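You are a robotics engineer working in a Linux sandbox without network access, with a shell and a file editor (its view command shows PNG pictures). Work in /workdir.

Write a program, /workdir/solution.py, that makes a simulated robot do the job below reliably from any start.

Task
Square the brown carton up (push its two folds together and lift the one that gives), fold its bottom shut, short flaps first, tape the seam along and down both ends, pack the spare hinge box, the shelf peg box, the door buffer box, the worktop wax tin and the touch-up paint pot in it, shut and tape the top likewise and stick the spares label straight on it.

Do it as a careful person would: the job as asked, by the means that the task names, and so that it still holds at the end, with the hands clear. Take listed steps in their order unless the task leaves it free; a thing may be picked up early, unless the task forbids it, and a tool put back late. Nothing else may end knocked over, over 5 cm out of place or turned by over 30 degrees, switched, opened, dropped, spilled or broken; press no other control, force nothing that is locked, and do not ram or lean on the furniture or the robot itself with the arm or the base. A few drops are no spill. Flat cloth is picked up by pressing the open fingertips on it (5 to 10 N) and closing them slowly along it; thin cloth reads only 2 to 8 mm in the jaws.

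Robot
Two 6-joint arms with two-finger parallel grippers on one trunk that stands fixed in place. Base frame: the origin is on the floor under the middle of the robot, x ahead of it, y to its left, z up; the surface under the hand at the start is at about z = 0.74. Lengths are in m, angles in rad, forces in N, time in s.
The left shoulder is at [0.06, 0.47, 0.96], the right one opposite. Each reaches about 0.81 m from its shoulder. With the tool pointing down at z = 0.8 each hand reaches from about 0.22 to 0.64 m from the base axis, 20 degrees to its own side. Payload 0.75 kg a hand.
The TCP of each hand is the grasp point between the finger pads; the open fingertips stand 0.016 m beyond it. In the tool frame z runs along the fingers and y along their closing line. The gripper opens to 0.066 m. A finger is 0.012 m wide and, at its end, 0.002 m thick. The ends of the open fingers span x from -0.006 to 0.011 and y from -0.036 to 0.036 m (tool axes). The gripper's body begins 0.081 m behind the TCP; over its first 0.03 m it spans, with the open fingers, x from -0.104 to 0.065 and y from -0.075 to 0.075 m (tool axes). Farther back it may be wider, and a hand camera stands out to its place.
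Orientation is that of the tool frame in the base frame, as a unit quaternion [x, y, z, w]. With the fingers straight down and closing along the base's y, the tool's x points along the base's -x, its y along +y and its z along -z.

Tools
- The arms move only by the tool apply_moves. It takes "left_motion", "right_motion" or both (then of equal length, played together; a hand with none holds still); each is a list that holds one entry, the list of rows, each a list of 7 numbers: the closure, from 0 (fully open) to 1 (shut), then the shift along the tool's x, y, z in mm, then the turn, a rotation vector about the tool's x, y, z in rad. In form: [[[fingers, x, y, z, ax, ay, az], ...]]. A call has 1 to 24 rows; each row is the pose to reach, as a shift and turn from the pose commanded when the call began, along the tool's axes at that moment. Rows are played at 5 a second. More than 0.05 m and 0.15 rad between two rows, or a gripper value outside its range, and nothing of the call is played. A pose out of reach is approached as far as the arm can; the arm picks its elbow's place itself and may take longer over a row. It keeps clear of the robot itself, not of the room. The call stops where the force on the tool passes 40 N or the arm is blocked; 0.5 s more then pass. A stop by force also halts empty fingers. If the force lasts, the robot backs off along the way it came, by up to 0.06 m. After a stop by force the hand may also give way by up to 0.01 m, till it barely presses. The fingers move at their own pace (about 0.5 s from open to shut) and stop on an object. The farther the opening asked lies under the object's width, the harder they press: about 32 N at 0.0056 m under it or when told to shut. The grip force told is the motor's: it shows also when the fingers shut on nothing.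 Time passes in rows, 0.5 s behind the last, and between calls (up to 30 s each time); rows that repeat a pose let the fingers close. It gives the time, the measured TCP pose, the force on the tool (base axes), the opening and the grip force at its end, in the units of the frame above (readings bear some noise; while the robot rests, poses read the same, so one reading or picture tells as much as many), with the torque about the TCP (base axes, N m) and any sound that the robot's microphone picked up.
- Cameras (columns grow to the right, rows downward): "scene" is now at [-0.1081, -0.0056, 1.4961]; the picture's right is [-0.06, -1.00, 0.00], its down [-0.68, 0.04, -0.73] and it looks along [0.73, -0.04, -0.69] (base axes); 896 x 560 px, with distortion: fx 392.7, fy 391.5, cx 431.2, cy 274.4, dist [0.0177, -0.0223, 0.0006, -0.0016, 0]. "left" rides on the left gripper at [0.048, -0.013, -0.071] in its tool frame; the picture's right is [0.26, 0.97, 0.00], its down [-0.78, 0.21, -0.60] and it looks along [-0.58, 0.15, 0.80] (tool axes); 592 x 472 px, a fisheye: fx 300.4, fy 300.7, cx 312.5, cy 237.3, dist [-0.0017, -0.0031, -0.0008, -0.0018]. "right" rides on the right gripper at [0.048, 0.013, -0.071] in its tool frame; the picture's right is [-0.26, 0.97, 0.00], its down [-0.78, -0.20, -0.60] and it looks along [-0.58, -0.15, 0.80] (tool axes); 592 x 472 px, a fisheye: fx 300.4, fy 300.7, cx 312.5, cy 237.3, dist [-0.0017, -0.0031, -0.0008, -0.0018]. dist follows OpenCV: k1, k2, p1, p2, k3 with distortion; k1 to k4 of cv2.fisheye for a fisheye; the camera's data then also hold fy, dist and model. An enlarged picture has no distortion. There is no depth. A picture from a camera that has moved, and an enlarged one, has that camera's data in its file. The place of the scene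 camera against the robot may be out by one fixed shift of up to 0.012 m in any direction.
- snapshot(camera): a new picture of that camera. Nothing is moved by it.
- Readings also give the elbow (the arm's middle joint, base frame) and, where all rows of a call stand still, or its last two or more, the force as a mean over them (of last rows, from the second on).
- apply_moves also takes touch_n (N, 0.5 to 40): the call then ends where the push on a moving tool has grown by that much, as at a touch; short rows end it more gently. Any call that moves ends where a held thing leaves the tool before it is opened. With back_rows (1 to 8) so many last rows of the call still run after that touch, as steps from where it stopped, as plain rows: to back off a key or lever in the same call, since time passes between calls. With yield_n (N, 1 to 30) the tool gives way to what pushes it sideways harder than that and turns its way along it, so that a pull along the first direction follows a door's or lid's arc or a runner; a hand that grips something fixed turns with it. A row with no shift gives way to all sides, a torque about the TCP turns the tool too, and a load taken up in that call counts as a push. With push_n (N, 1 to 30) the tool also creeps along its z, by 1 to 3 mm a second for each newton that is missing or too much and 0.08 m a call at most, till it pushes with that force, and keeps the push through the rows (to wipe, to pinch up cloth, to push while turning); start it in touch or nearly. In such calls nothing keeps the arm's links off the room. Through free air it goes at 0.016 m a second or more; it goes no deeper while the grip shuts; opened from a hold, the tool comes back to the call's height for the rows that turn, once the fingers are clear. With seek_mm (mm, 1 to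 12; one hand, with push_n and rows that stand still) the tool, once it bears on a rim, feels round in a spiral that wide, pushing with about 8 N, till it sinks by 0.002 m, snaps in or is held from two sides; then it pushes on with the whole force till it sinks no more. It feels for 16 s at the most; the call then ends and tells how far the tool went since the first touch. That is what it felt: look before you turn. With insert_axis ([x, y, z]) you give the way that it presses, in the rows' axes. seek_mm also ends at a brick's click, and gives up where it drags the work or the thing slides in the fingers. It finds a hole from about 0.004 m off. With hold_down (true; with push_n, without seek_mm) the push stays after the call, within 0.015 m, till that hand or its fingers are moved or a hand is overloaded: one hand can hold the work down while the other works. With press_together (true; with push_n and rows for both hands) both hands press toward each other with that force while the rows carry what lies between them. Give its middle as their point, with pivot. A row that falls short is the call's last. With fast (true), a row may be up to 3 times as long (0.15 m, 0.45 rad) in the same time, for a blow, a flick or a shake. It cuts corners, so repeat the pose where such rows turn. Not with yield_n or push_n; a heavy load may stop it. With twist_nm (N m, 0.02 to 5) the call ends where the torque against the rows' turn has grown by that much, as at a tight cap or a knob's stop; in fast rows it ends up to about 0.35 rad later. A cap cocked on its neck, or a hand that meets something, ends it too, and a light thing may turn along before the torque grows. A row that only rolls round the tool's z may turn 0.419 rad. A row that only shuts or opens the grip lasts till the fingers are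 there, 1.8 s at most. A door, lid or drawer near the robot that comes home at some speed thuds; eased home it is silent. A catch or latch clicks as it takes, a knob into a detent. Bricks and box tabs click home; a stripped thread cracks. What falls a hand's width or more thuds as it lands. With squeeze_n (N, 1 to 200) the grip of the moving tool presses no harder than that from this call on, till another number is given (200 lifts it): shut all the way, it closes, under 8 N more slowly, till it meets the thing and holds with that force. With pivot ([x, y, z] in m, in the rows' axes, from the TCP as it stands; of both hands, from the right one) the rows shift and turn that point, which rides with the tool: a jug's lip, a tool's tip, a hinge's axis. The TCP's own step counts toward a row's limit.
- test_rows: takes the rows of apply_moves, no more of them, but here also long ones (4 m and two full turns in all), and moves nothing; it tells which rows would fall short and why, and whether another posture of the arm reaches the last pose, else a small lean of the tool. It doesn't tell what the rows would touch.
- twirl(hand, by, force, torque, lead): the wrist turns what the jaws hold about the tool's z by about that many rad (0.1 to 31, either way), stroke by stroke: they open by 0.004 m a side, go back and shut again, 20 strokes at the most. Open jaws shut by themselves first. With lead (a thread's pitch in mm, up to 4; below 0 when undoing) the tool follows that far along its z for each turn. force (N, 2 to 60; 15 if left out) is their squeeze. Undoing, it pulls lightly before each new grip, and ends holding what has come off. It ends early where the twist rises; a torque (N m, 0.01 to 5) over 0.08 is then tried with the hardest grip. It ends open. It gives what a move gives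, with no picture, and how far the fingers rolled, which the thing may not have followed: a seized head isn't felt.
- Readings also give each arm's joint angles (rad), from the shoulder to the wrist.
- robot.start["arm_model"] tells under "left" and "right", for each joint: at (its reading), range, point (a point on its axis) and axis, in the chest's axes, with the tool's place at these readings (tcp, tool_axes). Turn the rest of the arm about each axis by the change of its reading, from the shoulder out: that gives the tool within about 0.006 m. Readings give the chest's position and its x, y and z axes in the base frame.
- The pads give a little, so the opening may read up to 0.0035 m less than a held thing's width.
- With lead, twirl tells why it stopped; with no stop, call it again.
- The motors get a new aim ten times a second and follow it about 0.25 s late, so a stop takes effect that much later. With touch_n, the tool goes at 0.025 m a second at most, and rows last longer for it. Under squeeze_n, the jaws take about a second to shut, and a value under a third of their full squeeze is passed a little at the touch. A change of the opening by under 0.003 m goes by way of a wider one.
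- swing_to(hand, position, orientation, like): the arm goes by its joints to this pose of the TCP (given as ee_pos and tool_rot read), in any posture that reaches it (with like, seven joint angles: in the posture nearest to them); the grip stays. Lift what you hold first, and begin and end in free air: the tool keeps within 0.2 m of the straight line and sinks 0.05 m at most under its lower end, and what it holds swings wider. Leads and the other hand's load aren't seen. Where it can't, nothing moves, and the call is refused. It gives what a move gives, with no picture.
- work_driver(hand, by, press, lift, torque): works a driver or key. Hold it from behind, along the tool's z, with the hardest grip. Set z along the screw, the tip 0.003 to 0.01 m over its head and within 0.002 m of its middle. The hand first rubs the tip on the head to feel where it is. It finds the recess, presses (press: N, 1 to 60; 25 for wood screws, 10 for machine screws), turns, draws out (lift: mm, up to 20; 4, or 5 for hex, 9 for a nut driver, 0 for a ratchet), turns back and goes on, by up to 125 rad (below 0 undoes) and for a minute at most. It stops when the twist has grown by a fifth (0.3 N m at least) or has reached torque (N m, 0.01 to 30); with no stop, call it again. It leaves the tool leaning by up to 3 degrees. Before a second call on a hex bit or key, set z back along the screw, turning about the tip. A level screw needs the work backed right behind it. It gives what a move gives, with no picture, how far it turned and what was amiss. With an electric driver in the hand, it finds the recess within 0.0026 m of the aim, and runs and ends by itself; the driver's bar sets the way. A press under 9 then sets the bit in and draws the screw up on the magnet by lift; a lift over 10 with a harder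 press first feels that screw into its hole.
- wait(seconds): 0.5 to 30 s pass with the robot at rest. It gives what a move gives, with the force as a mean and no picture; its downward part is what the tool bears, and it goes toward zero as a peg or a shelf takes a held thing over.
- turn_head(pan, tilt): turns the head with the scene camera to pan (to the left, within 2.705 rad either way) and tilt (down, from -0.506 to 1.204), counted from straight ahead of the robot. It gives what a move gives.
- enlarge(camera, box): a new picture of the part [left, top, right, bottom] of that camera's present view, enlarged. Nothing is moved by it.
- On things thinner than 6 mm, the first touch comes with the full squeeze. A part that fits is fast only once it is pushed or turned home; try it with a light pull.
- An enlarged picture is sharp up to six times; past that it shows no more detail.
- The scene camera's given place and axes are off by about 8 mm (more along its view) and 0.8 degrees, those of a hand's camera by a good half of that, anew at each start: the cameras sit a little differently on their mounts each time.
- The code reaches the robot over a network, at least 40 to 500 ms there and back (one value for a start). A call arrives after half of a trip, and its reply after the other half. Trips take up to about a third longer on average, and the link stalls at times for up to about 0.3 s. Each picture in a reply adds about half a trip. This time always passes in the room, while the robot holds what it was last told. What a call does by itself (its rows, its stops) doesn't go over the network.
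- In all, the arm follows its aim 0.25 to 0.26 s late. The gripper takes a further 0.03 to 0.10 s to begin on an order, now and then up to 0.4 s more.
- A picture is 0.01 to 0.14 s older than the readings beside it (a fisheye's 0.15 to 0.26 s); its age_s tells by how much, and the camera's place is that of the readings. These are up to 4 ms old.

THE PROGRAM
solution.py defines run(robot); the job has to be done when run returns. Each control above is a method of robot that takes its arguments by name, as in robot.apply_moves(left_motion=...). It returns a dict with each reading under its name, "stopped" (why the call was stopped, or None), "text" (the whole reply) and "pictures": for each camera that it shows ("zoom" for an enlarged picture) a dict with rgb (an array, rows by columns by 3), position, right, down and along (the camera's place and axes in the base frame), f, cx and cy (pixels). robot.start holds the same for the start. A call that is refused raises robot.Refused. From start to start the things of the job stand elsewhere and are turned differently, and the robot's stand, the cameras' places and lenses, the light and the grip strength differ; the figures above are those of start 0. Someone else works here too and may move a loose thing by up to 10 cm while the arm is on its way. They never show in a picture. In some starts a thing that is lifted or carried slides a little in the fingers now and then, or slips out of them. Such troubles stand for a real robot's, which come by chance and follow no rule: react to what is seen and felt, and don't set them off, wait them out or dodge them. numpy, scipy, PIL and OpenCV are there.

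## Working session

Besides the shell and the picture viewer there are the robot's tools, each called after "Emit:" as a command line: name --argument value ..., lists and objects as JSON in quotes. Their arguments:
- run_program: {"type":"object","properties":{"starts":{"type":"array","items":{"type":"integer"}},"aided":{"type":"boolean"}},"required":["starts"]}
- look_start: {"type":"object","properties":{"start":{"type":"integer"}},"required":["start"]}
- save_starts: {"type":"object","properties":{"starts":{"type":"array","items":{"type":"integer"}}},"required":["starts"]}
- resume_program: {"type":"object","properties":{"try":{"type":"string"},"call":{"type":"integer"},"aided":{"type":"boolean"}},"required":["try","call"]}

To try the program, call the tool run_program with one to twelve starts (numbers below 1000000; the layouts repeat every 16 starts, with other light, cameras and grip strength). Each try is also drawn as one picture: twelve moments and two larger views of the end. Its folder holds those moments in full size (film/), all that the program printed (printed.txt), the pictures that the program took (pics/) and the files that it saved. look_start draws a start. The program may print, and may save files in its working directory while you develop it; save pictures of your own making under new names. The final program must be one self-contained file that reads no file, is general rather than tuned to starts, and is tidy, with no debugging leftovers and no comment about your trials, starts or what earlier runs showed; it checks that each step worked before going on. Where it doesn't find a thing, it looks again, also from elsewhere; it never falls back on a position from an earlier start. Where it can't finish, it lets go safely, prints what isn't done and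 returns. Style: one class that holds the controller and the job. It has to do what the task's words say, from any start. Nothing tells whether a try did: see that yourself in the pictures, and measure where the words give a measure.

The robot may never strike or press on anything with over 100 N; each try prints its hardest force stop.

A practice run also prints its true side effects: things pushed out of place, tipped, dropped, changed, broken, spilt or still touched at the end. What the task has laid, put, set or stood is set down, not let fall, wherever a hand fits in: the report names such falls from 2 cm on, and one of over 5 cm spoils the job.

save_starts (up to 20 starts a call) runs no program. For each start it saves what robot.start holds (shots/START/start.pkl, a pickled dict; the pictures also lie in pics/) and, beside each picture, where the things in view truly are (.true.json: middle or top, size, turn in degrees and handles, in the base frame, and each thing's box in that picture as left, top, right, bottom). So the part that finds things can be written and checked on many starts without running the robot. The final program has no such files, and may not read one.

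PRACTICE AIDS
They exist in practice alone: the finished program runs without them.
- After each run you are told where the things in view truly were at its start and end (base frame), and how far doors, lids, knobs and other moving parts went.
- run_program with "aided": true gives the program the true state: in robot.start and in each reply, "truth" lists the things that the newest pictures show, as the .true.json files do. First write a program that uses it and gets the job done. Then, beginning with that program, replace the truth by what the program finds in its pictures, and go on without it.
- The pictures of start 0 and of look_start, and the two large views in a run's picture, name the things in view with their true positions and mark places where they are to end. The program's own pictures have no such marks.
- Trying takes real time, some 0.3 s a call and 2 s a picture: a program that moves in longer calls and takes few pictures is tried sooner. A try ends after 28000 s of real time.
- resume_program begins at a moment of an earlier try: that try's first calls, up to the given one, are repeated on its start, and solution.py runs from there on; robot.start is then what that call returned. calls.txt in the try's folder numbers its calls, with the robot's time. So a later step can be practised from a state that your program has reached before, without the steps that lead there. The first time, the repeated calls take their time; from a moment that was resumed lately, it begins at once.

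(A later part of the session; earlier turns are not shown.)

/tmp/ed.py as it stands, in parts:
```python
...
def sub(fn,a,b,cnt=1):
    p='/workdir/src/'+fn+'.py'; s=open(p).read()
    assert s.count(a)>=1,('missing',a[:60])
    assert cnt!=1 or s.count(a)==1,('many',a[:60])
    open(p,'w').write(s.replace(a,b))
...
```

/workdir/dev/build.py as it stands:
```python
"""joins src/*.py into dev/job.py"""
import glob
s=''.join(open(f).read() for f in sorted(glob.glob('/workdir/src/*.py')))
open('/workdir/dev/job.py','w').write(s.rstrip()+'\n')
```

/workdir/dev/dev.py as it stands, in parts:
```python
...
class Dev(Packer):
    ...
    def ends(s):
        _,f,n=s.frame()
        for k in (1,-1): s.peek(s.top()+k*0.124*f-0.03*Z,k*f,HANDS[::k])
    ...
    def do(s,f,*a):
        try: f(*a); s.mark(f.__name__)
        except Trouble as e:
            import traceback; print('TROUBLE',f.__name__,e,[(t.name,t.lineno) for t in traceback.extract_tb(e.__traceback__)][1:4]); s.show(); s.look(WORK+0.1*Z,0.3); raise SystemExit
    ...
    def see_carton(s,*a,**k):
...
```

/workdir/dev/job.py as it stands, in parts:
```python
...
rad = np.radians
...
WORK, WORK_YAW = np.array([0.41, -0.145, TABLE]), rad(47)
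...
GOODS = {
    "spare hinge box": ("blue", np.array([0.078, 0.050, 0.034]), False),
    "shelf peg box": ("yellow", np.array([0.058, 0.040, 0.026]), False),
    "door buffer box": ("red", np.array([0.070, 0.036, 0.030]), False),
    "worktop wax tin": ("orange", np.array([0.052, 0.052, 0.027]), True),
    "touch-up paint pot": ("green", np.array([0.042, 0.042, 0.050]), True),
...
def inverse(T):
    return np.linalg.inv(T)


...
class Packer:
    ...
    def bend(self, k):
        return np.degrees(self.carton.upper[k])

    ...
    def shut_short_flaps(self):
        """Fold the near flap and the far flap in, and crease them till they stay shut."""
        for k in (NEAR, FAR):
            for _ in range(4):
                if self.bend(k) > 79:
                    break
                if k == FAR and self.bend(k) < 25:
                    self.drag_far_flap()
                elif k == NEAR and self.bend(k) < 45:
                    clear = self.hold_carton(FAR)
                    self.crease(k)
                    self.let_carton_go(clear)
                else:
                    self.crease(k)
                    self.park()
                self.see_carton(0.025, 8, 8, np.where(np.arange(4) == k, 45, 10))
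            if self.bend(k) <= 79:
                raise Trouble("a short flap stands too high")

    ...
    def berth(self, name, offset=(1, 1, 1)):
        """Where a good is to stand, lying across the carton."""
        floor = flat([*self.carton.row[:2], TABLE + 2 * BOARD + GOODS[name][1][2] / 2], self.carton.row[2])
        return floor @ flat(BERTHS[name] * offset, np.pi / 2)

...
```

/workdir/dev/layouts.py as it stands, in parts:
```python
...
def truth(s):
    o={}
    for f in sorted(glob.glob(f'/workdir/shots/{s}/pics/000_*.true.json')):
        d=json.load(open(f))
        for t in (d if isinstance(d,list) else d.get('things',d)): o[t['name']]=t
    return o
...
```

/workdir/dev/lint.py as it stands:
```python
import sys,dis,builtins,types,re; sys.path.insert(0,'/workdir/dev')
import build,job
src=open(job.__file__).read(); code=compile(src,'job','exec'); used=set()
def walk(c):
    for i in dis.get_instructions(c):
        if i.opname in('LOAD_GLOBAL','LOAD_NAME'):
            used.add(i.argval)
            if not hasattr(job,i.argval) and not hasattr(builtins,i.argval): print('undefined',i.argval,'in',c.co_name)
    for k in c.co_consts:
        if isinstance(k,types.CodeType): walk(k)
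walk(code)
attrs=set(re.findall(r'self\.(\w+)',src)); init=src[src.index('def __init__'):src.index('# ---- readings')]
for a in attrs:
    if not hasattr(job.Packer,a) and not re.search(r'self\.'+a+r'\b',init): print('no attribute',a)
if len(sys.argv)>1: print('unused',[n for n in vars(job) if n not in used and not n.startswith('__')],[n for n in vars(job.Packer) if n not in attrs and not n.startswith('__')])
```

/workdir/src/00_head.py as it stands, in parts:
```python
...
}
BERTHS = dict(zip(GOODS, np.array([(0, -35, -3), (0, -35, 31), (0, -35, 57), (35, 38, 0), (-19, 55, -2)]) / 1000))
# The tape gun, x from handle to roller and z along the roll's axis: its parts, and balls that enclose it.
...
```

```bash
cd /workdir; cat src/60_carton.py src/80_pack.py
```

```text
    # ---- seeing the carton ----

    def frame(self):
        """The carton's middle on the table, and the level directions along and across it."""
        x, y, yaw, _ = self.carton.row
        return np.array([x, y, TABLE]), heading(yaw), heading(yaw + np.pi / 2)

    def faces(self):
        return carton_faces(self.carton.upper, self.carton.lower)

    def solid(self):
        return carton_points(self.faces(), [self.carton.row], self.carton.height)[0]

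    def note_carton(self):
        """Enter the carton's body, its contents and its upper flaps among the things to keep clear of."""
        solid, level = self.solid(), flat([0, 0, 0], self.carton.row[2])
        body = put(inverse(level), (solid if self.carton.height is None else solid[np.r_[:8, 16:24]]).reshape(-1, 3))
        self.things["carton"] = (along(level, (body.min(axis=0) + body.max(axis=0)) / 2), np.ptp(body, axis=0) / 2)
        self.things.update({name: (self.berth(name), GOODS[name][1] / 2) for name in self.packed})
        for name, face in zip(FLAPS, solid[8:16:2]):
            self.things.pop(name, None)
            if self.carton.height is not None:
                run, rise = face[1] - face[0], face[3] - face[0]
                self.things[name] = (tool(face.mean(axis=0), run, rise), np.array([0.002, FLAP / 2, np.linalg.norm(run) / 2]))

    def see_carton(self, shifted=0.012, turned_by=4, sheared=0, bent=(0, 0, 0, 0), least=0.2):
        """Fit the carton and its upper flaps anew, within so much of where they are thought to be; gives the view."""
        points = self.solid().reshape(-1, 3)
        middle = (points.min(axis=0) + points.max(axis=0)) / 2
        view = self.look(middle, 0.25 + shifted)
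        spread = [shifted, shifted, rad(turned_by), rad(sheared) + 1e-4]
        row, fit = fit_carton(view, self.faces(), self.carton.row, self.carton.height, spread)
        if any(bent):
            for k in np.flatnonzero(bent):
                self.carton.upper[k] = fit_flap(view, self.carton, row, k, bent[k])
            row, fit = fit_carton(view, self.faces(), row, self.carton.height, np.minimum(spread, [0.008, 0.008, 0.05, 0.07]))
        if fit < least:
            raise Trouble("the carton is not as it should be")
        self.carton.row = row
        self.note_carton()
        return view

    def find_carton(self):
        """Look widely for the carton; while it is open, it may lie or stand."""
        if self.carton is None:
            self.carton = SimpleNamespace(row=np.array([0.42, -0.2, rad(-85), rad(2)]), height=None, upper=np.zeros(4), lower=np.zeros(4))
            self.see_carton(0.15, 40)
        else:
            self.see_carton(0.11, 25)
        self.see_carton(0.006, 2)

    # ---- moving the carton ----

    def together(self, paths, closure, push):
        """The hands meet the carton at the second poses of their paths, take it along and leave it for the last."""
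        if not paths:
            raise Trouble("the carton is out of reach")
        for hand, path in paths.items():
            self.closure[hand] = float(closure)
            self.travel(hand, path)
        self.see_carton(0.006, 2)
        push = {hand: np.broadcast_to(push[hand], (len(path) - 2, 3)) for hand, path in paths.items()}
        self.move({hand: path[1] for hand, path in paths.items()}, step=0.005)
        self.move({hand: path[1:-1] for hand, path in paths.items()}, step=0.012, turn=0.06, push=push)
        self.move({hand: path[-2:] for hand, path in paths.items()}, step=0.01)

    def pinch(self, frames, spins, closure, turns, dips):
        """Press the long walls between the hands, and take the point between them through frames, spinning it."""
        paths, push = {}, {}
        for hand, side in zip(HANDS, (1, -1)):
            choices, wall = [], side * (WIDTH + BOARD) * Y
            for turn, dip, roll in product(turns, dips, (1, -1)):
                way = heading(side * rad(turn - 90))
                T = tip(wall, way, roll * np.cross(Z, way))
                path = [F @ turned(turned(T, np.cross(Z, way), rad(dip) * np.cos(spin) ** 3, wall), Y, spin, wall)
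                        for F, spin in zip(frames, spins)]
                choices.append([shift(path[0], side * 0.03 * frames[0][:3, 1])] + path + [shift(path[-1], side * 0.03 * frames[-1][:3, 1])])
            paths[hand] = self.choose(hand, choices, closure, ("carton", *FLAPS, *HANDS), near=0.012)
            push[hand] = [-side * 5 * F[:3, 1] for F in frames]
        self.together(paths, closure, push)

    def slide(self, place, yaw, within=0.012):
        """Slide the standing carton to a place."""
        for _ in range(4):
            z = max(self.carton.height - 0.025, UPRIGHT + 0.005)
            here, goal = flat([*self.carton.row[:2], z], self.carton.row[2]), flat([*place[:2], z], yaw)
            if steps(here, goal, within, 6 * within) == 1:
                return
            self.pinch([between(here, goal, t) for t in np.linspace(0, 1, 5)], np.zeros(5), 1, (0, 25, 45), (25, 35, 45))
            self.carton.row[:3] = *place[:2], yaw
            self.note_carton()
            self.park()
            self.see_carton(0.035, 12, 4)
        raise Trouble("the carton does not follow the hands")

    def turn_over(self):
        """Lift the carton between the hands, turn it end over end and stand it on its taped bottom."""
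        middle, yaw = self.frame()[0], self.carton.row[2]
        heights = [INVERTED - 0.028, *[0.935] * 9, UPRIGHT + 0.04, UPRIGHT + 0.027]
        frames, spins = [flat([*middle[:2], z], yaw) for z in heights], np.r_[0, np.linspace(0, np.pi, 9), np.pi, np.pi]
        try:
            self.pinch(frames, spins, 0, (0,), (18, 26))
        except NoRoom:
            self.pinch(frames, -spins, 0, (0,), (18, 26))
        self.carton.height, self.carton.row[3] = UPRIGHT, np.pi - self.carton.row[3]
        self.carton.upper, self.carton.lower = self.carton.lower, self.carton.upper
        self.note_carton()
        self.park()
        self.see_carton(0.04, 10, 3, (10, 10, 10, 10))

    # ---- squaring it up ----

    def stopping_paths(self, middle, yaw):
        """For a lying carton there, the choices for the hand that stops its left fold."""
        a, b = heading(yaw), heading(yaw + np.pi / 2)
        stops = []
        for turn, dip, roll in product((0, 20, 35), (50, 58), (1, -1)):
            way = heading(yaw + rad(turn))
            T = resting(tip(middle - 0.14 * a - 0.035 * b, dipped(way, dip), roll * way), TABLE, 0)
            stops.append([shift(T, 0.04 * Z), T, shift(T, 0.016 * a)])
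        return stops

    def pressing_paths(self, middle, yaw, angle):
        """The choices for the hand that pushes the right fold toward the left one and lifts it."""
        a, b = heading(yaw), heading(yaw + np.pi / 2)
        folds = [middle + (LENGTH + 0.173 * np.cos(t)) * a - 0.035 * b + max(0.16 * np.sin(t) - 0.0056, 0) * Z
                 for t in np.linspace(angle, rad(90), 12)]
        arcs = [[resting(tip(fold, dipped(way, dip), roll * way), fold[2], 0) for fold in folds]
                for way, dip, roll in product((-a, -heading(yaw - rad(20))), (58, 66), (1, -1))]
        return [[shift(arc[0], 0.016 * a + 0.04 * Z), shift(arc[0], 0.016 * a)] + arc for arc in arcs]

    def raising_paths(self, middle, yaw, angle):
        """The choices for taking the lying tube by a short flap and standing it on end; hung by the left one, it opens further."""
        a, b = heading(yaw), heading(yaw + np.pi / 2)
        wall = np.array([np.cos(angle), 0, np.sin(angle)])
        lying = pose(middle + BOARD * Z, np.column_stack([a, b, Z]))
        f, n = heading(WORK_YAW), heading(WORK_YAW + np.pi / 2)
        standing = pose(WORK + WIDTH * n + (INVERTED - TABLE) * Z, np.column_stack([-f, -Z, -n]))
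        lying, standing = along(lying, WIDTH * wall), along(standing, WIDTH * wall)
        roof, balls = (pose(WIDTH * wall), np.array([LENGTH, INVERTED - TABLE, BOARD / 2])), hand_balls(0.55)
        grips = [(-1, up, slant) for slant, up in product((42, 50, 58), (0.05, 0.035, 0.02))]
        grips += [(1, up, slant) for slant, up in product((42, 50), (0, -0.012, -0.025))]
        paths = []
        for (side, up, slant), roll, swing in product(grips, (-1, 1), (0.4, 0, -0.4)):
            fingers = np.cos(rad(slant)) * Y - np.sin(rad(slant)) * wall
            grip = tool([side * (LENGTH + BOARD / 2), -0.115, 0] + up * wall, fingers, roll * np.cross(Y, wall))
            clear = shift(grip, 0.03 * wall - 0.04 * Y)
            if all((box_distance(*roof, put(between(grip, clear, t), balls[:, :3])) > balls[:, 3]).all() for t in (0, 0.3, 0.6)):
                way, end = [lying, shift(lying, 0.03 * Z)], turned(standing, Z, rad(12) * (side < 0), WORK + WIDTH * n + LENGTH * f)
                for t, z in zip(np.linspace(0, 1, 7)[1:], (0.9, 0.92, 0.925, 0.925, 0.92, 0.895)):
                    T = between(lying, end, t)
                    way.append(shift(turned(T, Z, swing * np.sin(np.pi * t), T[:3, 3]), (z - T[2, 3]) * Z))
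                paths.append([lying @ clear] + [T @ grip for T in way + [end]] + [end @ clear])
        return paths

    def rate_site(self, middle, yaw):
        """How well the flat carton could be squared up there."""
        sheet = put(flat(middle, yaw), np.mgrid[-0.12:0.291:0.041, -0.135:0.136:0.045, 0.01:1].reshape(3, -1).T)
        if min(box_distance(*box, sheet).min() for name, box in self.things.items() if name != "carton") < 0.008:
            return -1.0
        if sheet[:, 0].min() < self.edge:
            return -1.0
        worst = 1.0
        for hand, closure, paths in (("left", 1, self.stopping_paths(middle, yaw)), ("right", 1, self.pressing_paths(middle, yaw, rad(2))),
                                     ("right", 0.55, self.raising_paths(middle, yaw, rad(39)))):
            best = -1.0
            for path in paths:
                best = max(best, self.rate(hand, path, closure, ("carton", *HANDS), 0.012))
                if best >= worst:
                    break
            worst = min(worst, best)
            if worst < 0.3:
                break
        return worst

    def lay_ready(self):
        """Slide the flat carton to where both hands can work on it."""
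        self.find_carton()
        sites = [(np.array([x, y, TABLE]), rad(yaw)) for x, y, yaw
                  in product((0.47, 0.45, 0.49, 0.43, 0.51, 0.415, 0.4), (-0.13, -0.11, -0.155, -0.09, -0.18), (-90, -80, -72, -100))]
        best, most = None, 0.3
        for site in sites:
            score = self.rate_site(*site)
            if score > most:
                best, most = site, score + 0.02
            if most > 0.85:
                break
        if best is None:
            raise Trouble("there is no room to open the carton")
        for _ in range(4):
            here, goal = flat(self.frame()[0], self.carton.row[2]), flat(*best)
            if steps(here, goal, 0.008, rad(3)) == 1:
                return
            paths = {}
            for hand, x, side in (("left", -0.07, 1), ("right", 0.21, -1)):
                touches = [resting(tip([x, 0, 0], dipped(heading(way), dip), roll * heading(way + np.pi / 2)), 0.008, 0)
                           for dip, way, roll in product((75, 60, 45, 35), rad([60 - 35 * side, 90 - 35 * side]), (1, -1))]
                with suppress(Trouble):
                    paths[hand] = self.choose(hand, [[shift(here @ T, 0.04 * Z), here @ T, goal @ T, shift(goal @ T, 0.04 * Z)]
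                                                     for T in touches], 1, ("carton", *HANDS), near=0.012)
            self.together(paths, 1, {hand: -7 * Z for hand in paths})
            self.carton.row[:3] = *best[0][:2], best[1]
            self.note_carton()
            self.park()
            self.see_carton(*((0.03, 8) if len(paths) == 2 else (0.12, 45)))
            self.see_carton(0.006, 2)

    def push_folds(self):
        """Push the two folds together and lift the right one, till the tube is nearly square."""
        (middle, a, _), (yaw, angle) = self.frame(), self.carton.row[2:]
        paths = {}
        for hand, choices in (("left", self.stopping_paths(middle, yaw)), ("right", self.pressing_paths(middle, yaw, angle))):
            paths[hand] = self.choose(hand, choices, 1, ("carton", *HANDS), near=0.012)
            self.closure[hand] = 1.0
            self.travel(hand, paths[hand])
        self.see_carton(0.006, 2, 3)
        for hand in HANDS if angle < rad(4) else ["left"]:
            self.touch_table(hand, paths[hand][1])
            paths[hand] = [shift(T, (self.at(hand)[2, 3] - paths[hand][1][2, 3]) * Z) for T in paths[hand]]
        stop, arc = paths.values()
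        self.move({"left": stop[1:], "right": arc[1:3]}, step=0.004)
        softness = max(GIVE @ (levers(hand, self.q[hand], put(self.aim[hand], TIP * Z)) @ a) ** 2 for hand in HANDS)
        forces = np.interp(np.linspace(angle, rad(90), 12), rad([14, 28, 45, 65]), [min(27, FARTHEST_LEAD / softness), 19, 11, 6])
        self.move({"left": stop[2:] * 12, "right": arc[2:]}, step=0.006,
                  push={"left": np.outer(forces, a) - 6 * Z, "right": np.outer(forces, -a)})
        self.call("wait", seconds=15)
        self.move({"left": stop[2:] * 3, "right": arc[-3:-8:-2]}, step=0.01, push={"left": -3 * Z})
        self.move({"left": stop[1::-1], "right": [shift(arc[-7], 0.045 * a), shift(arc[-7], 0.06 * a + 0.04 * Z)]}, step=0.01)
        self.carton.row[3] = rad(42)
        self.note_carton()
        self.park()
        self.see_carton(0.03, 10, 41)
        self.see_carton(0.006, 2, 3)
        if self.carton.row[3] < rad(32):
            raise Trouble("the carton has not opened far enough")

    def stand_up(self):
        """Take the tube by a flap and stand it on its top."""
        angle = self.carton.row[3] + rad(6)
        path = self.choose("right", self.raising_paths(self.frame()[0], *self.carton.row[2:]), 0.55, ("carton",), near=0.012)
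        self.closure["right"] = 0.55
        self.travel("right", path)
        self.see_carton(0.006, 2, 3)
        self.go("right", path[1], step=0.01)
        self.grip(1, "right")
        self.see_carton(0.006, 2, 5)
        if self.gap("right") < 0.0008:
            raise Trouble("the flap is not in the jaws")
        self.go("right", path[2:-2], step=0.02, turn=0.07)
        self.go("right", path[-2], step=0.005)
        wanted = WORK + WIDTH * (heading(WORK_YAW + np.pi / 2) - heading(WORK_YAW + angle))
        self.carton.row, self.carton.height = np.array([*wanted[:2], WORK_YAW, angle]), INVERTED
        self.grip(0.55, "right")
        self.go("right", path[-1], step=0.012)
        self.note_carton()
        self.park("right")
        self.see_carton(0.04, 15, 15)

    # ---- packing ----

    def berth(self, name, offset=(1, 1, 1)):
        """Where a good is to stand, lying across the carton."""
        floor = flat([*self.carton.row[:2], TABLE + 2 * BOARD + GOODS[name][1][2] / 2], self.carton.row[2])
        return floor @ flat(BERTHS[name] * offset, np.pi / 2)

    def packing_paths(self, name, grip):
        """The ways down into the carton to a good's berth, with the good either way round."""
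        way = [shift(self.berth(name, (0.7, 0.7, 0)), 0.2 * Z), shift(self.berth(name), 0.045 * Z), self.berth(name)]
        turn = np.pi / 2 - np.arctan2(grip[1, 1], grip[0, 1])
        return [[T @ flat([0, 0, 0], turn + half) @ grip for T in way] for half in (0, np.pi)]

    def packing_grips(self, name):
        """The grips with which the right hand can bring a good to its berth."""
        good = self.goods[name]
        choices = [self.grips(good, 0.016, [(lean, 0)]) for lean in (0, 12, -12, 22, -22, -30)]
        scores = [max(self.rate("right", path, 1 - good.size[1] / JAW, ("carton", *HANDS), 0.012)
                      for path in self.packing_paths(name, grips[0])) for grips in choices]
        if max(scores) <= 0:
            raise NoRoom(f"no way into the carton for the {name}")
        return [grip for grips, score in zip(choices, scores) if score > 0.8 * max(scores) for grip in grips]

    def pack(self, name):
        """Put a good in the carton; the left hand first brings it within reach of the right if need be."""
        self.find_good(name)
        grips = self.packing_grips(name)
        try:
            self.way_to("right", name, grips)
        except NoRoom:
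            self.hand_over(name, grips)
        grip = self.pick("right", name, grips)
        self.see_carton(0.008, 3)
        load = self.load.pop("right")
        path = self.choose("right", self.packing_paths(name, grip), 1 - self.goods[name].size[1] / JAW, ("carton",), near=0.012)
        self.load["right"] = load
        self.goods[name].T = path[-1] @ inverse(grip)
        self.held["right"].opening = 1 - (self.goods[name].size[1] + 0.01) / JAW
        self.set_down("right", path)
        self.park("right")
        self.packed.append(name)
        self.see_carton(0.02, 6)

    def hand_over(self, name, grips):
        """The left hand stands a good where the right can take it by one of some grips."""
        good, goals = self.goods[name], []
        for spot, yaw in product(self.free_spots(name, np.arange(0.29, 0.44, 0.02), (0.04, 0.02, 0.06, 0)), rad(np.arange(0, 180, 30))):
            paths = [[shift(T, 0.045 * Z), T] for T in (flat(spot, yaw) @ grip for grip in grips[::1 + 2 * good.round])]
            if len(goals) < 12 and any(self.rate("right", path, 0, (name, *HANDS), 0.012) > 0.7 for path in paths):
                goals += [flat(spot, yaw), flat(spot, yaw + np.pi)]
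        self.shift_good("left", name, goals)
        self.park("left")
        self.find_good(name)

    # ---- the label ----

    def take_label(self):
        """Peel the label off its feeder by the end that stands out; gives the way its jaws face."""
        self.find_label()
        d, front = self.label[:3, 0], put(self.label, -LABEL[0] / 2 * X)
        paths = [[tip(front + x * d + z * Z, dipped(d, dip), roll * Z) for x, z in ((-0.03, 0.012), (0.015, 0), (-0.09, 0.036), (-0.09, 0.14))]
                 for dip, roll in product((20, 25, 30), (1, -1))]
        path = self.choose("left", paths, 0.55, ("label feeder",), near=0.01)
        self.closure["left"] = 0.55
        self.travel("left", path)
        self.go("left", path[1], step=0.006)
        self.grip(1, "left")
        self.go("left", path[2], step=0.006)
        self.go("left", path[3], step=0.015)
        return np.sign(path[0][2, 1])

    def stick_label(self):
        """Lay the label beside the tape, along the carton, and press it on."""
        roll = self.take_label()
        self.see_carton(0.008, 3)
        _, f, n = self.frame()
        end = self.top() + 0.043 * n - LABEL[0] / 2 * f
        path = [tip(end + x * f + z * Z, dipped(f, dip), roll * Z)
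                for x, z, dip in ((0.024, 0.12, 30), (0.024, 0.07, 30), (0.018, 0.045, 28), (0.015, 0.025, 25), (0.015, 0.01, 22))]
        self.load["left"] = (0, np.array([[0, 0, 0.05, 0.04], [0, 0, 0.09, 0.04]]))
        self.travel("left", path)
        del self.load["left"]
        self.go("left", path[1:], step=0.006)
        self.dab(end + 0.09 * f, False)
        self.grip(0.8, "left")
        self.go("left", [shift(path[-1], 0.004 * Z - 0.04 * f), shift(path[-1], 0.05 * Z - 0.07 * f)], step=0.006)
        self.by("right", 0.03 * Z, step=0.01)
        self.park("left")
        for x in (0.06, 0.035, 0.01, 0.104):
            self.dab(end + x * f, True)
        self.park()

    def dab(self, point, lift):
        _, f, n = self.frame()
        touches = [resting(tip(point, dipped(way, dip), roll * n), point[2], 0.04)
                   for way, dip, roll in product((f, -f), (90, 80, 70), (1, -1))]
        path = self.choose("right", [[shift(T, 0.04 * Z), T] for T in touches], 0.4, ("carton", *FLAPS), near=0.01)
        self.closure["right"] = 0.4
        self.travel("right", path)
        self.go("right", [shift(path[1], 0.008 * Z), path[1]] + [path[0]] * lift, step=0.006, push=[0 * Z, -6 * Z] + [0 * Z] * lift)
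```

```bash
cd /workdir; cat > solution.py <<'E'
import sys; sys.path.insert(0,'/workdir/dev')
from dev import *
def run(robot):
    Dev.SKIP+=('take_gun','see_gun')
    s=Dev(robot,('106_start13',410)); s.see_carton(0.01,3); s.take_gun=s.see_gun=lambda:None
    s.do(s.tape_seam); print(s.heard); s.ends()
E
python3 dev/build.py; python3 dev/lint.py
```

```text
(no output)
```

Emit:
resume_program --try "104_start13" --call 410 --aided true

```text
start 13: the program ran to its end; ended at 980 s after 34 calls; force stops 0; side effects: none; picture: runs/111_start13/film.png
truly, at the start (base frame, m): brown carton middle [0.487, -0.142, 0.742], turned -112.0 degrees; spare hinge box middle [0.392, 0.192, 0.757], turned 100.0 degrees; brown carton inside top [0.445, -0.126, 0.828], turned -112.0 degrees; shelf peg box middle [0.338, 0.027, 0.753], turned -52.0 degrees; door buffer box middle [0.494, 0.179, 0.755], turned -62.0 degrees; worktop wax tin middle [0.37, 0.286, 0.753], turned -118.0 degrees; touch-up paint pot middle [0.48, 0.069, 0.765], turned -167.0 degrees; spares label middle [0.609, 0.121, 0.815], turned -94.0 degrees; brown carton left bottom flap middle [0.416, -0.076, 0.749], turned to 0.0 degrees (shut 90.0, open 0.0); brown carton front bottom flap middle [0.399, -0.107, 0.742], turned to 0.0 degrees (shut 90.0, open 0.0); brown carton back bottom flap middle [0.337, -0.265, 0.752], turned to 0.0 degrees (shut 90.0, open 0.0); brown carton left wall middle [0.499, -0.109, 0.749], turned to 2.0 degrees (shut 90.0, open 0.0); label feeder middle [0.635, 0.119, 0.777], turned -94.0 degrees; brown carton back wall middle [0.424, -0.3, 0.752], turned to 178.0 degrees (shut 90.0, open 0.0); brown carton left top flap middle [0.583, -0.143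, 0.749], turned to 0.0 degrees (shut 90.0, open 0.0); brown carton front top flap middle [0.574, -0.177, 0.742], turned to 0.0 degrees (shut 90.0, open 0.0)
truly, at the end (base frame, m): brown carton middle [0.339, -0.097, 0.876], turned -132.0 degrees; spare hinge box middle [0.392, 0.192, 0.757], turned 100.0 degrees; brown carton inside top [0.403, -0.155, 0.921], turned -132.0 degrees; shelf peg box middle [0.46, 0.38, 0.753], turned -134.0 degrees; door buffer box middle [0.494, 0.179, 0.755], turned -62.0 degrees; worktop wax tin middle [0.37, 0.286, 0.753], turned -118.0 degrees; touch-up paint pot middle [0.561, 0.278, 0.765], turned -169.0 degrees; spares label middle [0.609, 0.121, 0.815], turned -94.0 degrees
truly, parts that move: brown carton left bottom flap turns from 90 (shut) to 0 (open) degrees: 0 at the start, 0 to 93.1 on the way, 92.5 at the end; brown carton front bottom flap turns from 90 (shut) to 0 (open) degrees: 0 at the start, 0 to 90.4 on the way, 90.4 at the end; brown carton back bottom flap turns from 90 (shut) to 0 (open) degrees: 0 at the start, 0 to 90.5 on the way, 90.4 at the end; brown carton left wall turns from 90 (shut) to 0 (open) degrees: 2 at the start, 2 to 88.7 on the way, 88.7 at the end; brown carton back wall turns from 90 (shut) to 0 (open) degrees: 178 at the start, 91.3 to 178 on the way, 91.3 at the end; brown carton left top flap turns from 90 (shut) to 0 (open) degrees: 0 at the start, 0 to 0 on the way, 0 at the end; brown carton front top flap turns from 90 (shut) to 0 (open) degrees: 0 at the start, 0 to 2.9 on the way, 2 at the end; brown carton right bottom flap turns from 90 (shut) to 0 (open) degrees: 95.2 at the start, 95.2 to 96.4 on the way, 95.4 at the end
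[411] C 0.403 -0.159 48 89 f0.31 e1,-2,-0 w88.7 t90 |90/92 90/88 90/95 90/90
[412] C 0.403 -0.159 48 89 f0.32 e1,-2,-0 w88.7 t90 |90/92 90/88 90/95 90/90
[436] C 0.403 -0.159 48 89 f0.34 e1,-2,-0 wNone t90 |90/- 90/- 90/- 90/-
== tape_seam [436]
heard: rip, rip, ripheard: rip, ripheard: ripheard: snap
```

```bash
cd /workdir; ls runs/111_start13/pics | tail; python3 dev/mg.py last -4: 2 700; cat dev/mg.py
```

```text
501_zoom.json
501_zoom.png
503_left.json
503_left.png
504_zoom.json
504_zoom.png
507_right.json
507_right.png
508_zoom.json
508_zoom.png
/workdir/runs/111_start13 4
import cv2,glob,numpy as np,sys
# mg.py run first last cols w : gamma-lifted montage of zoom pictures (python slice)
runs=sorted(glob.glob('/workdir/runs/*'),key=lambda d:int(d.split('/')[-1].split('_')[0]))
d=runs[-1] if sys.argv[1]=='last' else glob.glob(f'/workdir/runs/{sys.argv[1]}*')[0]
fs=sorted(glob.glob(d+'/pics/*zoom.png'),key=lambda f:int(f.split('/')[-1].split('_')[0]))
fs=eval('fs['+sys.argv[2]+']') if ':' in sys.argv[2] else [fs[int(k)] for k in sys.argv[2].split(',')]; cols=int(sys.argv[3]); w=int(sys.argv[4]); h=w*3//4; out=[]
for f in fs:
    a=(255*(cv2.imread(f)/255.)**0.7).astype(np.uint8); k=min(w/a.shape[1],h/a.shape[0]); a=cv2.resize(a,None,fx=k,fy=k,interpolation=cv2.INTER_AREA)[:h,:w]
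    b=np.zeros((h,w,3),np.uint8); b[:a.shape[0],:a.shape[1]]=a; cv2.putText(b,f.split('/')[-1].split('_')[0],(4,16),0,0.5,(0,255,255),2); out.append(b)
out+=[0*out[0]]*(-len(out)%cols)
cv2.imwrite('/workdir/tmp/m.png',np.vstack([np.hstack(out[i:i+cols]) for i in range(0,len(out),cols)])); print(d,len(fs))
```

View /workdir/tmp/m.png

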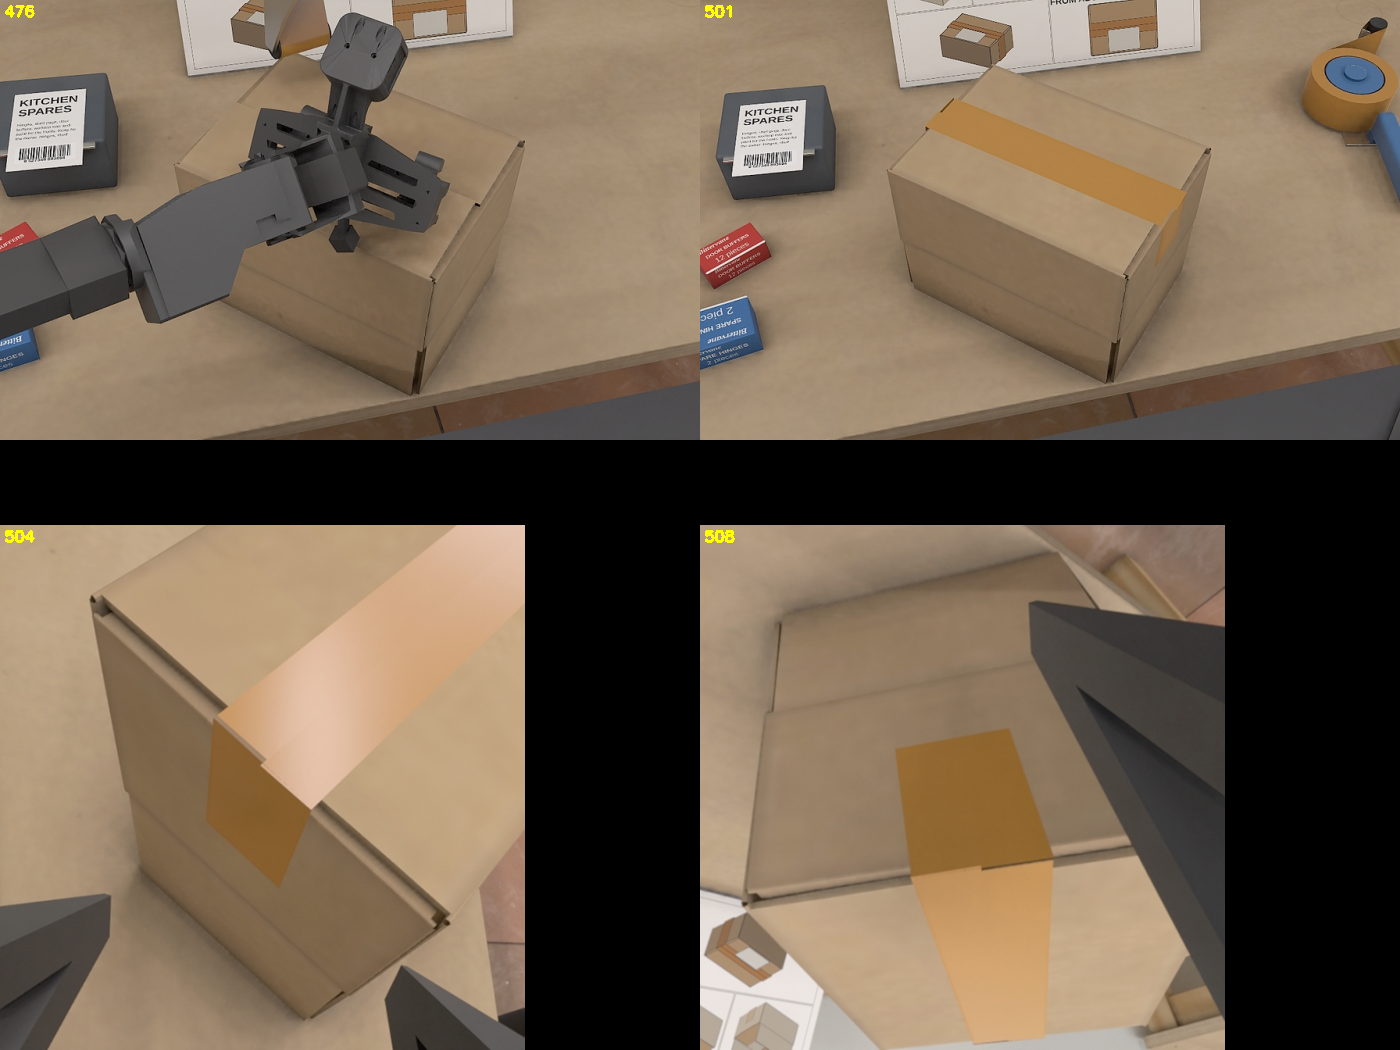

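```bash
cd /workdir; cat > solution.py <<'E'
import sys; sys.path.insert(0,'/workdir/dev')
from dev import *
def run(robot):
    s=Dev(robot,('111_start13',436)); s.see_carton(0.01,3)
    s.do(s.slide,(max(0.4,s.edge+0.11),-0.19),rad(10))
    s.do(s.turn_over); s.do(s.spread_long_flaps)
    for n in GOODS: s.do(s.pack,n); print({k:(np.round(inverse(s.berth(n))@np.r_[s.truth[k]['centre'],1],3)[:3],s.truth[k].get('tilt')) for k in [n] if k in s.truth})
E
```

```text
(no output)
```

Emit:
resume_program --try "111_start13" --call 436 --aided true

```text
start 13: the program ran to its end; ended at 1412 s after 195 calls; force stops 0; side effects: none; picture: runs/112_start13/film.png
truly, at the start (base frame, m): brown carton middle [0.487, -0.142, 0.742], turned -112.0 degrees; spare hinge box middle [0.392, 0.192, 0.757], turned 100.0 degrees; brown carton inside top [0.445, -0.126, 0.828], turned -112.0 degrees; shelf peg box middle [0.338, 0.027, 0.753], turned -52.0 degrees; door buffer box middle [0.494, 0.179, 0.755], turned -62.0 degrees; worktop wax tin middle [0.37, 0.286, 0.753], turned -118.0 degrees; touch-up paint pot middle [0.48, 0.069, 0.765], turned -167.0 degrees; spares label middle [0.609, 0.121, 0.815], turned -94.0 degrees; brown carton left bottom flap middle [0.416, -0.076, 0.749], turned to 0.0 degrees (shut 90.0, open 0.0); brown carton front bottom flap middle [0.399, -0.107, 0.742], turned to 0.0 degrees (shut 90.0, open 0.0); brown carton back bottom flap middle [0.337, -0.265, 0.752], turned to 0.0 degrees (shut 90.0, open 0.0); brown carton left wall middle [0.499, -0.109, 0.749], turned to 2.0 degrees (shut 90.0, open 0.0); label feeder middle [0.635, 0.119, 0.777], turned -94.0 degrees; brown carton back wall middle [0.424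, -0.3, 0.752], turned to 178.0 degrees (shut 90.0, open 0.0); brown carton left top flap middle [0.583, -0.143, 0.749], turned to 0.0 degrees (shut 90.0, open 0.0); brown carton front top flap middle [0.574, -0.177, 0.742], turned to 0.0 degrees (shut 90.0, open 0.0)
truly, at the end (base frame, m): brown carton middle [0.367, -0.11, 0.792], turned 8.0 degrees; spare hinge box middle [0.39, -0.228, 0.761], turned -82.0 degrees; brown carton inside top [0.38, -0.196, 0.748], turned 8.0 degrees; shelf peg box middle [0.391, -0.227, 0.791], turned 99.0 degrees; door buffer box middle [0.39, -0.235, 0.819], turned -82.0 degrees; worktop wax tin middle [0.416, -0.157, 0.761], turned -42.0 degrees; touch-up paint pot middle [0.359, -0.15, 0.769], turned -97.0 degrees; spares label middle [0.609, 0.121, 0.815], turned -94.0 degrees; brown carton back top flap middle [0.401, -0.312, 0.872], turned to -47.0 degrees (shut 90.0, open 0.0)
truly, parts that move: brown carton left bottom flap turns from 90 (shut) to 0 (open) degrees: 0 at the start, 0 to 93.1 on the way, 89.9 at the end; brown carton front bottom flap turns from 90 (shut) to 0 (open) degrees: 0 at the start, 0 to 90.4 on the way, 90.2 at the end; brown carton back bottom flap turns from 90 (shut) to 0 (open) degrees: 0 at the start, 0 to 90.5 on the way, 90.1 at the end; brown carton left wall turns from 90 (shut) to 0 (open) degrees: 2 at the start, 2 to 88.7 on the way, 88.7 at the end; brown carton back wall turns from 90 (shut) to 0 (open) degrees: 178 at the start, 91.3 to 178 on the way, 91.3 at the end; brown carton left top flap turns from 90 (shut) to 0 (open) degrees: 0 at the start, -0.2 to 0 on the way, -0.2 at the end; brown carton front top flap turns from 90 (shut) to 0 (open) degrees: 0 at the start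, -86.5 to 3 on the way, -42.9 at the end; brown carton right bottom flap turns from 90 (shut) to 0 (open) degrees: 95.2 at the start, 89.9 to 96.4 on the way, 89.9 at the end
[437] C 0.403 -0.159 48 89 f0.34 e1,-2,-0 wNone t90 |90/- 90/- 90/- 90/-
[442] C 0.403 -0.159 48 89 f0.31 e1,-2,-0 w88.7 t90 |90/92 90/90 90/95 90/90
[450] C 0.407 -0.192 10 88 f0.32 e0,-1,0 wNone t90 |90/- 90/- 90/- 90/-
== slide [450]
[457] C 0.407 -0.192 10 88 f0.31 e1,-1,0 w88.7 t90 |90/92 90/90 90/95 90/90
[468] C 0.382 -0.197 9 91 f0.40 e-0,-1,0 wNone t90 |-1/- -1/- -1/- 0/-
== turn_over [468]
[471] C 0.382 -0.197 9 91 f0.37 e0,-1,-0 w88.7 t90 |-1/0 -1/-0 -1/-0 0/1
[477] C 0.382 -0.196 9 91 f0.37 e-0,-0,1 wNone t90 |1/- -45/- -2/- -56/-47
== spread_long_flaps [477]
[499] C 0.382 -0.196 8 91 f0.31 e0,0,0 w88.7 t90 |1/- -45/-43 -2/-0 -56/-
[508] C 0.382 -0.196 8 91 f0.34 e0,-0,0 wNone t90 |1/- -45/- -2/- -56/-47
== pack [508]
{'spare hinge box': (array([ 0.002, -0.003, -0.   ]), 0)}
[531] C 0.382 -0.195 8 91 f0.32 e0,1,0 w88.7 t90 |1/- -45/-43 -2/-0 -56/-
[540] C 0.382 -0.196 8 91 f0.34 e0,-0,0 wNone t90 |1/- -45/- -2/- -56/-47
== pack [540]
{'shelf peg box': (array([ 0.002, -0.004, -0.   ]), 0)}
[563] C 0.382 -0.195 8 91 f0.30 e0,0,0 w88.7 t90 |1/- -45/-43 -2/-0 -56/-
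[571] C 0.382 -0.196 8 91 f0.33 e0,-0,0 wNone t90 |1/- -45/- -2/- -56/-47
== pack [571]
{'door buffer box': (array([-0.005, -0.002, -0.   ]), 0)}
[593] C 0.382 -0.195 8 91 f0.30 e0,1,0 w88.7 t90 |1/- -45/-43 -2/-0 -56/-
[600] C 0.382 -0.196 8 91 f0.33 e0,-0,0 wNone t90 |1/- -45/- -2/- -56/-47
== pack [600]
{'worktop wax tin': (array([-0.005, -0.004,  0.   ]), 0)}
[622] C 0.382 -0.196 8 91 f0.30 e0,0,0 w88.7 t90 |1/0 -45/-43 -2/-0 -56/-
[631] C 0.382 -0.196 8 91 f0.34 e0,-0,0 wNone t90 |1/- -45/- -2/- -56/-47
== pack [631]
{'touch-up paint pot': (array([-0.006, -0.003, -0.001]), 0)}
```

```bash
cd /workdir; python3 dev/mg.py last -1: 1 800; cat > solution.py <<'E'
import sys; sys.path.insert(0,'/workdir/dev')
from dev import *
def run(robot):
    s=Dev(robot,('112_start13',631)); s.see_carton(0.01,3)
    s.do(s.slide,WORK,WORK_YAW); s.do(s.shut_short_flaps); s.do(s.slide,WORK,WORK_YAW); s.do(s.shut_long_flaps)
    s.do(s.tape_seam); print(s.heard); s.ends(); s.do(s.slide,(0.42,-0.12),0); s.do(s.stick_label); s.see_carton()
E
```

```text
/workdir/runs/112_start13 1
```

Emit:
resume_program --try "112_start13" --call 631 --aided true

```text
start 13: the program ran to its end; ended at 1606 s after 77 calls; force stops 0; side effects: none; picture: runs/113_start13/film.png
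truly, at the start (base frame, m): brown carton middle [0.487, -0.142, 0.742], turned -112.0 degrees; spare hinge box middle [0.392, 0.192, 0.757], turned 100.0 degrees; brown carton inside top [0.445, -0.126, 0.828], turned -112.0 degrees; shelf peg box middle [0.338, 0.027, 0.753], turned -52.0 degrees; door buffer box middle [0.494, 0.179, 0.755], turned -62.0 degrees; worktop wax tin middle [0.37, 0.286, 0.753], turned -118.0 degrees; touch-up paint pot middle [0.48, 0.069, 0.765], turned -167.0 degrees; spares label middle [0.609, 0.121, 0.815], turned -94.0 degrees; brown carton left bottom flap middle [0.416, -0.076, 0.749], turned to 0.0 degrees (shut 90.0, open 0.0); brown carton front bottom flap middle [0.399, -0.107, 0.742], turned to 0.0 degrees (shut 90.0, open 0.0); brown carton back bottom flap middle [0.337, -0.265, 0.752], turned to 0.0 degrees (shut 90.0, open 0.0); brown carton left wall middle [0.499, -0.109, 0.749], turned to 2.0 degrees (shut 90.0, open 0.0); label feeder middle [0.635, 0.119, 0.777], turned -94.0 degrees; brown carton back wall middle [0.424, -0.3, 0.752], turned to 178.0 degrees (shut 90.0, open 0.0); brown carton left top flap middle [0.583, -0.143, 0.749], turned to 0.0 degrees (shut 90.0, open 0.0); brown carton front top flap middle [0.574, -0.177, 0.742], turned to 0.0 degrees (shut 90.0, open 0.0)
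truly, at the end (base frame, m): brown carton middle [0.337, -0.082, 0.792], turned 44.0 degrees; spare hinge box middle [0.434, -0.161, 0.762], turned -46.0 degrees; brown carton inside top [0.398, -0.144, 0.748], turned 44.0 degrees; shelf peg box middle [0.436, -0.16, 0.792], turned 134.0 degrees; door buffer box middle [0.436, -0.169, 0.82], turned -42.0 degrees; worktop wax tin middle [0.414, -0.09, 0.761], turned -6.0 degrees; spares label middle [0.609, 0.121, 0.815], turned -94.0 degrees; brown carton front top flap middle [0.34, -0.085, 0.886], turned to 5.3 degrees (shut 90.0, open 0.0); brown carton back top flap middle [0.468, -0.209, 0.885], turned to -10.8 degrees (shut 90.0, open 0.0); brown carton back wall middle [0.462, -0.203, 0.792], turned to 92.0 degrees (shut 90.0, open 0.0); brown carton left top flap middle [0.342, -0.196, 0.838], turned to 90.9 degrees (shut 90.0, open 0.0); brown carton left wall middle [0.312, -0.227, 0.792], turned to 88.0 degrees (shut 90.0, open 0.0); brown carton back bottom flap middle [0.432, -0.172, 0.742], turned to 90.0 degrees (shut 90.0, open 0.0); brown carton right top flap middle [0.458, -0.088, 0.846], turned to 81.0 degrees (shut 90.0, open 0.0); brown carton right bottom flap middle [0.457, -0.089, 0.745], turned to 89.7 degrees (shut 90.0, open 0.0); brown carton right wall middle [0.488, -0.058, 0.792], turned to 88.0 degrees (shut 90.0, open 0.0)
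truly, parts that move: brown carton left bottom flap turns from 90 (shut) to 0 (open) degrees: 0 at the start, 0 to 92.5 on the way, 89.7 at the end; brown carton front bottom flap turns from 90 (shut) to 0 (open) degrees: 0 at the start, 0 to 90.4 on the way, 90 at the end; brown carton back bottom flap turns from 90 (shut) to 0 (open) degrees: 0 at the start, 0 to 90.4 on the way, 90 at the end; brown carton left wall turns from 90 (shut) to 0 (open) degrees: 2 at the start, 2 to 88.7 on the way, 88 at the end; brown carton back wall turns from 90 (shut) to 0 (open) degrees: 178 at the start, 91.3 to 178 on the way, 92 at the end; brown carton left top flap turns from 90 (shut) to 0 (open) degrees: 0 at the start, -0.2 to 164.3 on the way, 90.9 at the end; brown carton front top flap turns from 90 (shut) to 0 (open) degrees: 0 at the start, -85 to 32 on the way, 5.3 at the end; brown carton right bottom flap turns from 90 (shut) to 0 (open) degrees: 95.4 at the start, 89.7 to 95.4 on the way, 89.7 at the end
[632] C 0.374 -0.192 7 91 f0.31 e0,0,0 wNone t90 |1/- -45/- -2/- -56/-47
[638] C 0.374 -0.192 7 91 f0.29 e0,0,0 w88.7 t90 |1/- -45/-42 -2/- -56/-47
[648] C 0.410 -0.149 47 92 f0.31 e-2,0,0 wNone t90 |1/- -45/- -2/- -56/-
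== slide [648]
[651] C 0.411 -0.149 47 92 f0.29 e-1,0,-0 w88.7 t90 |1/-2 -45/-42 -2/-0 -56/-
[670] C 0.412 -0.150 48 92 f0.36 e-1,-1,-0 wNone t90 |-2/- -42/- 93/- -50/-
[673] C 0.412 -0.150 48 92 f0.35 e-1,-1,-0 w88.7 t90 |-2/-1 -42/-42 93/91 -50/-
[688] C 0.409 -0.154 47 91 f0.37 e-2,-0,0 wNone t90 |48/- -42/- 92/- -46/-
[699] C 0.409 -0.147 45 91 f0.37 e-2,0,0 wNone t90 |82/- -42/- 92/- -46/-
== shut_short_flaps [699]
== slide [699]
[705] C 0.409 -0.147 45 91 f0.35 e-2,0,0 w88.7 t90 |82/81 -42/-42 92/91 -46/-46
TROUBLE shut_long_flaps the short flaps are in the way [('shut_long_flaps', 1589)]
[707]  | l [ 0.252 -0.065  0.869] e[ 0.1 -0.2 -3.3] 0.5d F[ 1. -2. -2.] g65.9 | r [ 0.492 -0.307  0.867] e[ 2.  -2.8 -1.1] 0.6d F[-3. -1.  0.] g0.1
```

View /workdir/tmp/m.png

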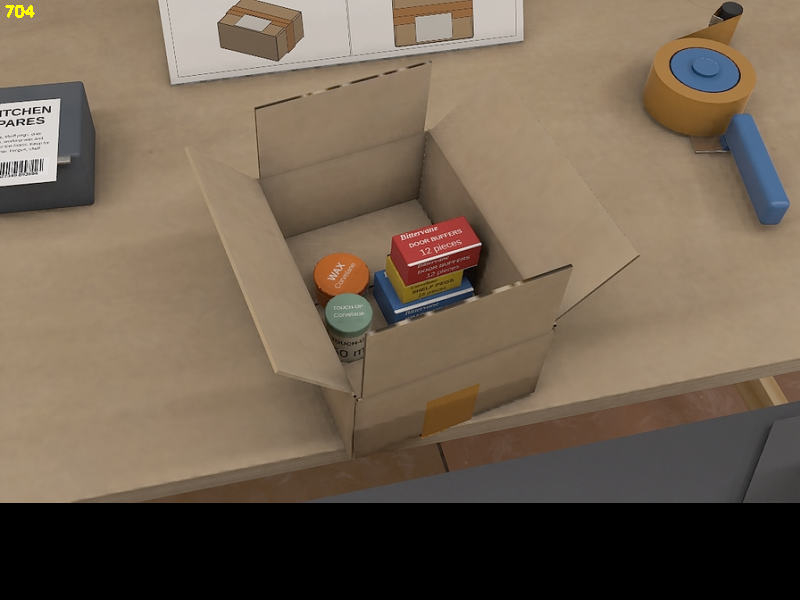

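```bash
cd /workdir; python3 - <<'E'
import sys; sys.path.insert(0,'dev')
from ed import *
sub('00_head','(35, 38, 0), (-19, 55, -2)]','(0, 45, 0), (0, 45, 25)]')
sub('70_flaps','''                if self.bend(k) > 79:
                    break''','''                if self.bend(k) > 84.5:
                    break''')
E
cat dev/ed.py; cat > solution.py <<'E'
import sys; sys.path.insert(0,'/workdir/dev')
from dev import *
def run(robot):
    s=Dev(robot,('112_start13',571)); s.see_carton(0.01,3)
    for n in list(GOODS)[3:]: s.do(s.pack,n); print({k:(np.round(inverse(s.berth(n))@np.r_[s.truth[k]['centre'],1],3)[:3],s.truth[k].get('tilt')) for k in [n] if k in s.truth})
    s.do(s.slide,WORK,WORK_YAW); s.do(s.shut_short_flaps); s.do(s.slide,WORK,WORK_YAW); s.do(s.shut_long_flaps)
    s.do(s.tape_seam); print(s.heard); s.ends(); s.do(s.slide,(0.42,-0.12),0); s.do(s.stick_label); s.see_carton()
E
```

```text
import re,sys
def sub(fn,a,b,cnt=1):
    p='/workdir/src/'+fn+'.py'; s=open(p).read()
    assert s.count(a)>=1,('missing',a[:60])
    assert cnt!=1 or s.count(a)==1,('many',a[:60])
    open(p,'w').write(s.replace(a,b))
def method(fn,name,new):
    p='/workdir/src/'+fn+'.py'; s=open(p).read()
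    m=re.search(r'^(    |)def '+name+r'\(.*?(?=^\1def |^\1# ----|^class |\Z)',s,re.S|re.M); assert m,name
    tail='' if m.end()==len(s) else '\n' if m.group(1) else '\n\n'
    open(p,'w').write(s[:m.start()]+(new.strip('\n')+'\n'+tail if new.strip() else '')+s[m.end():])
```

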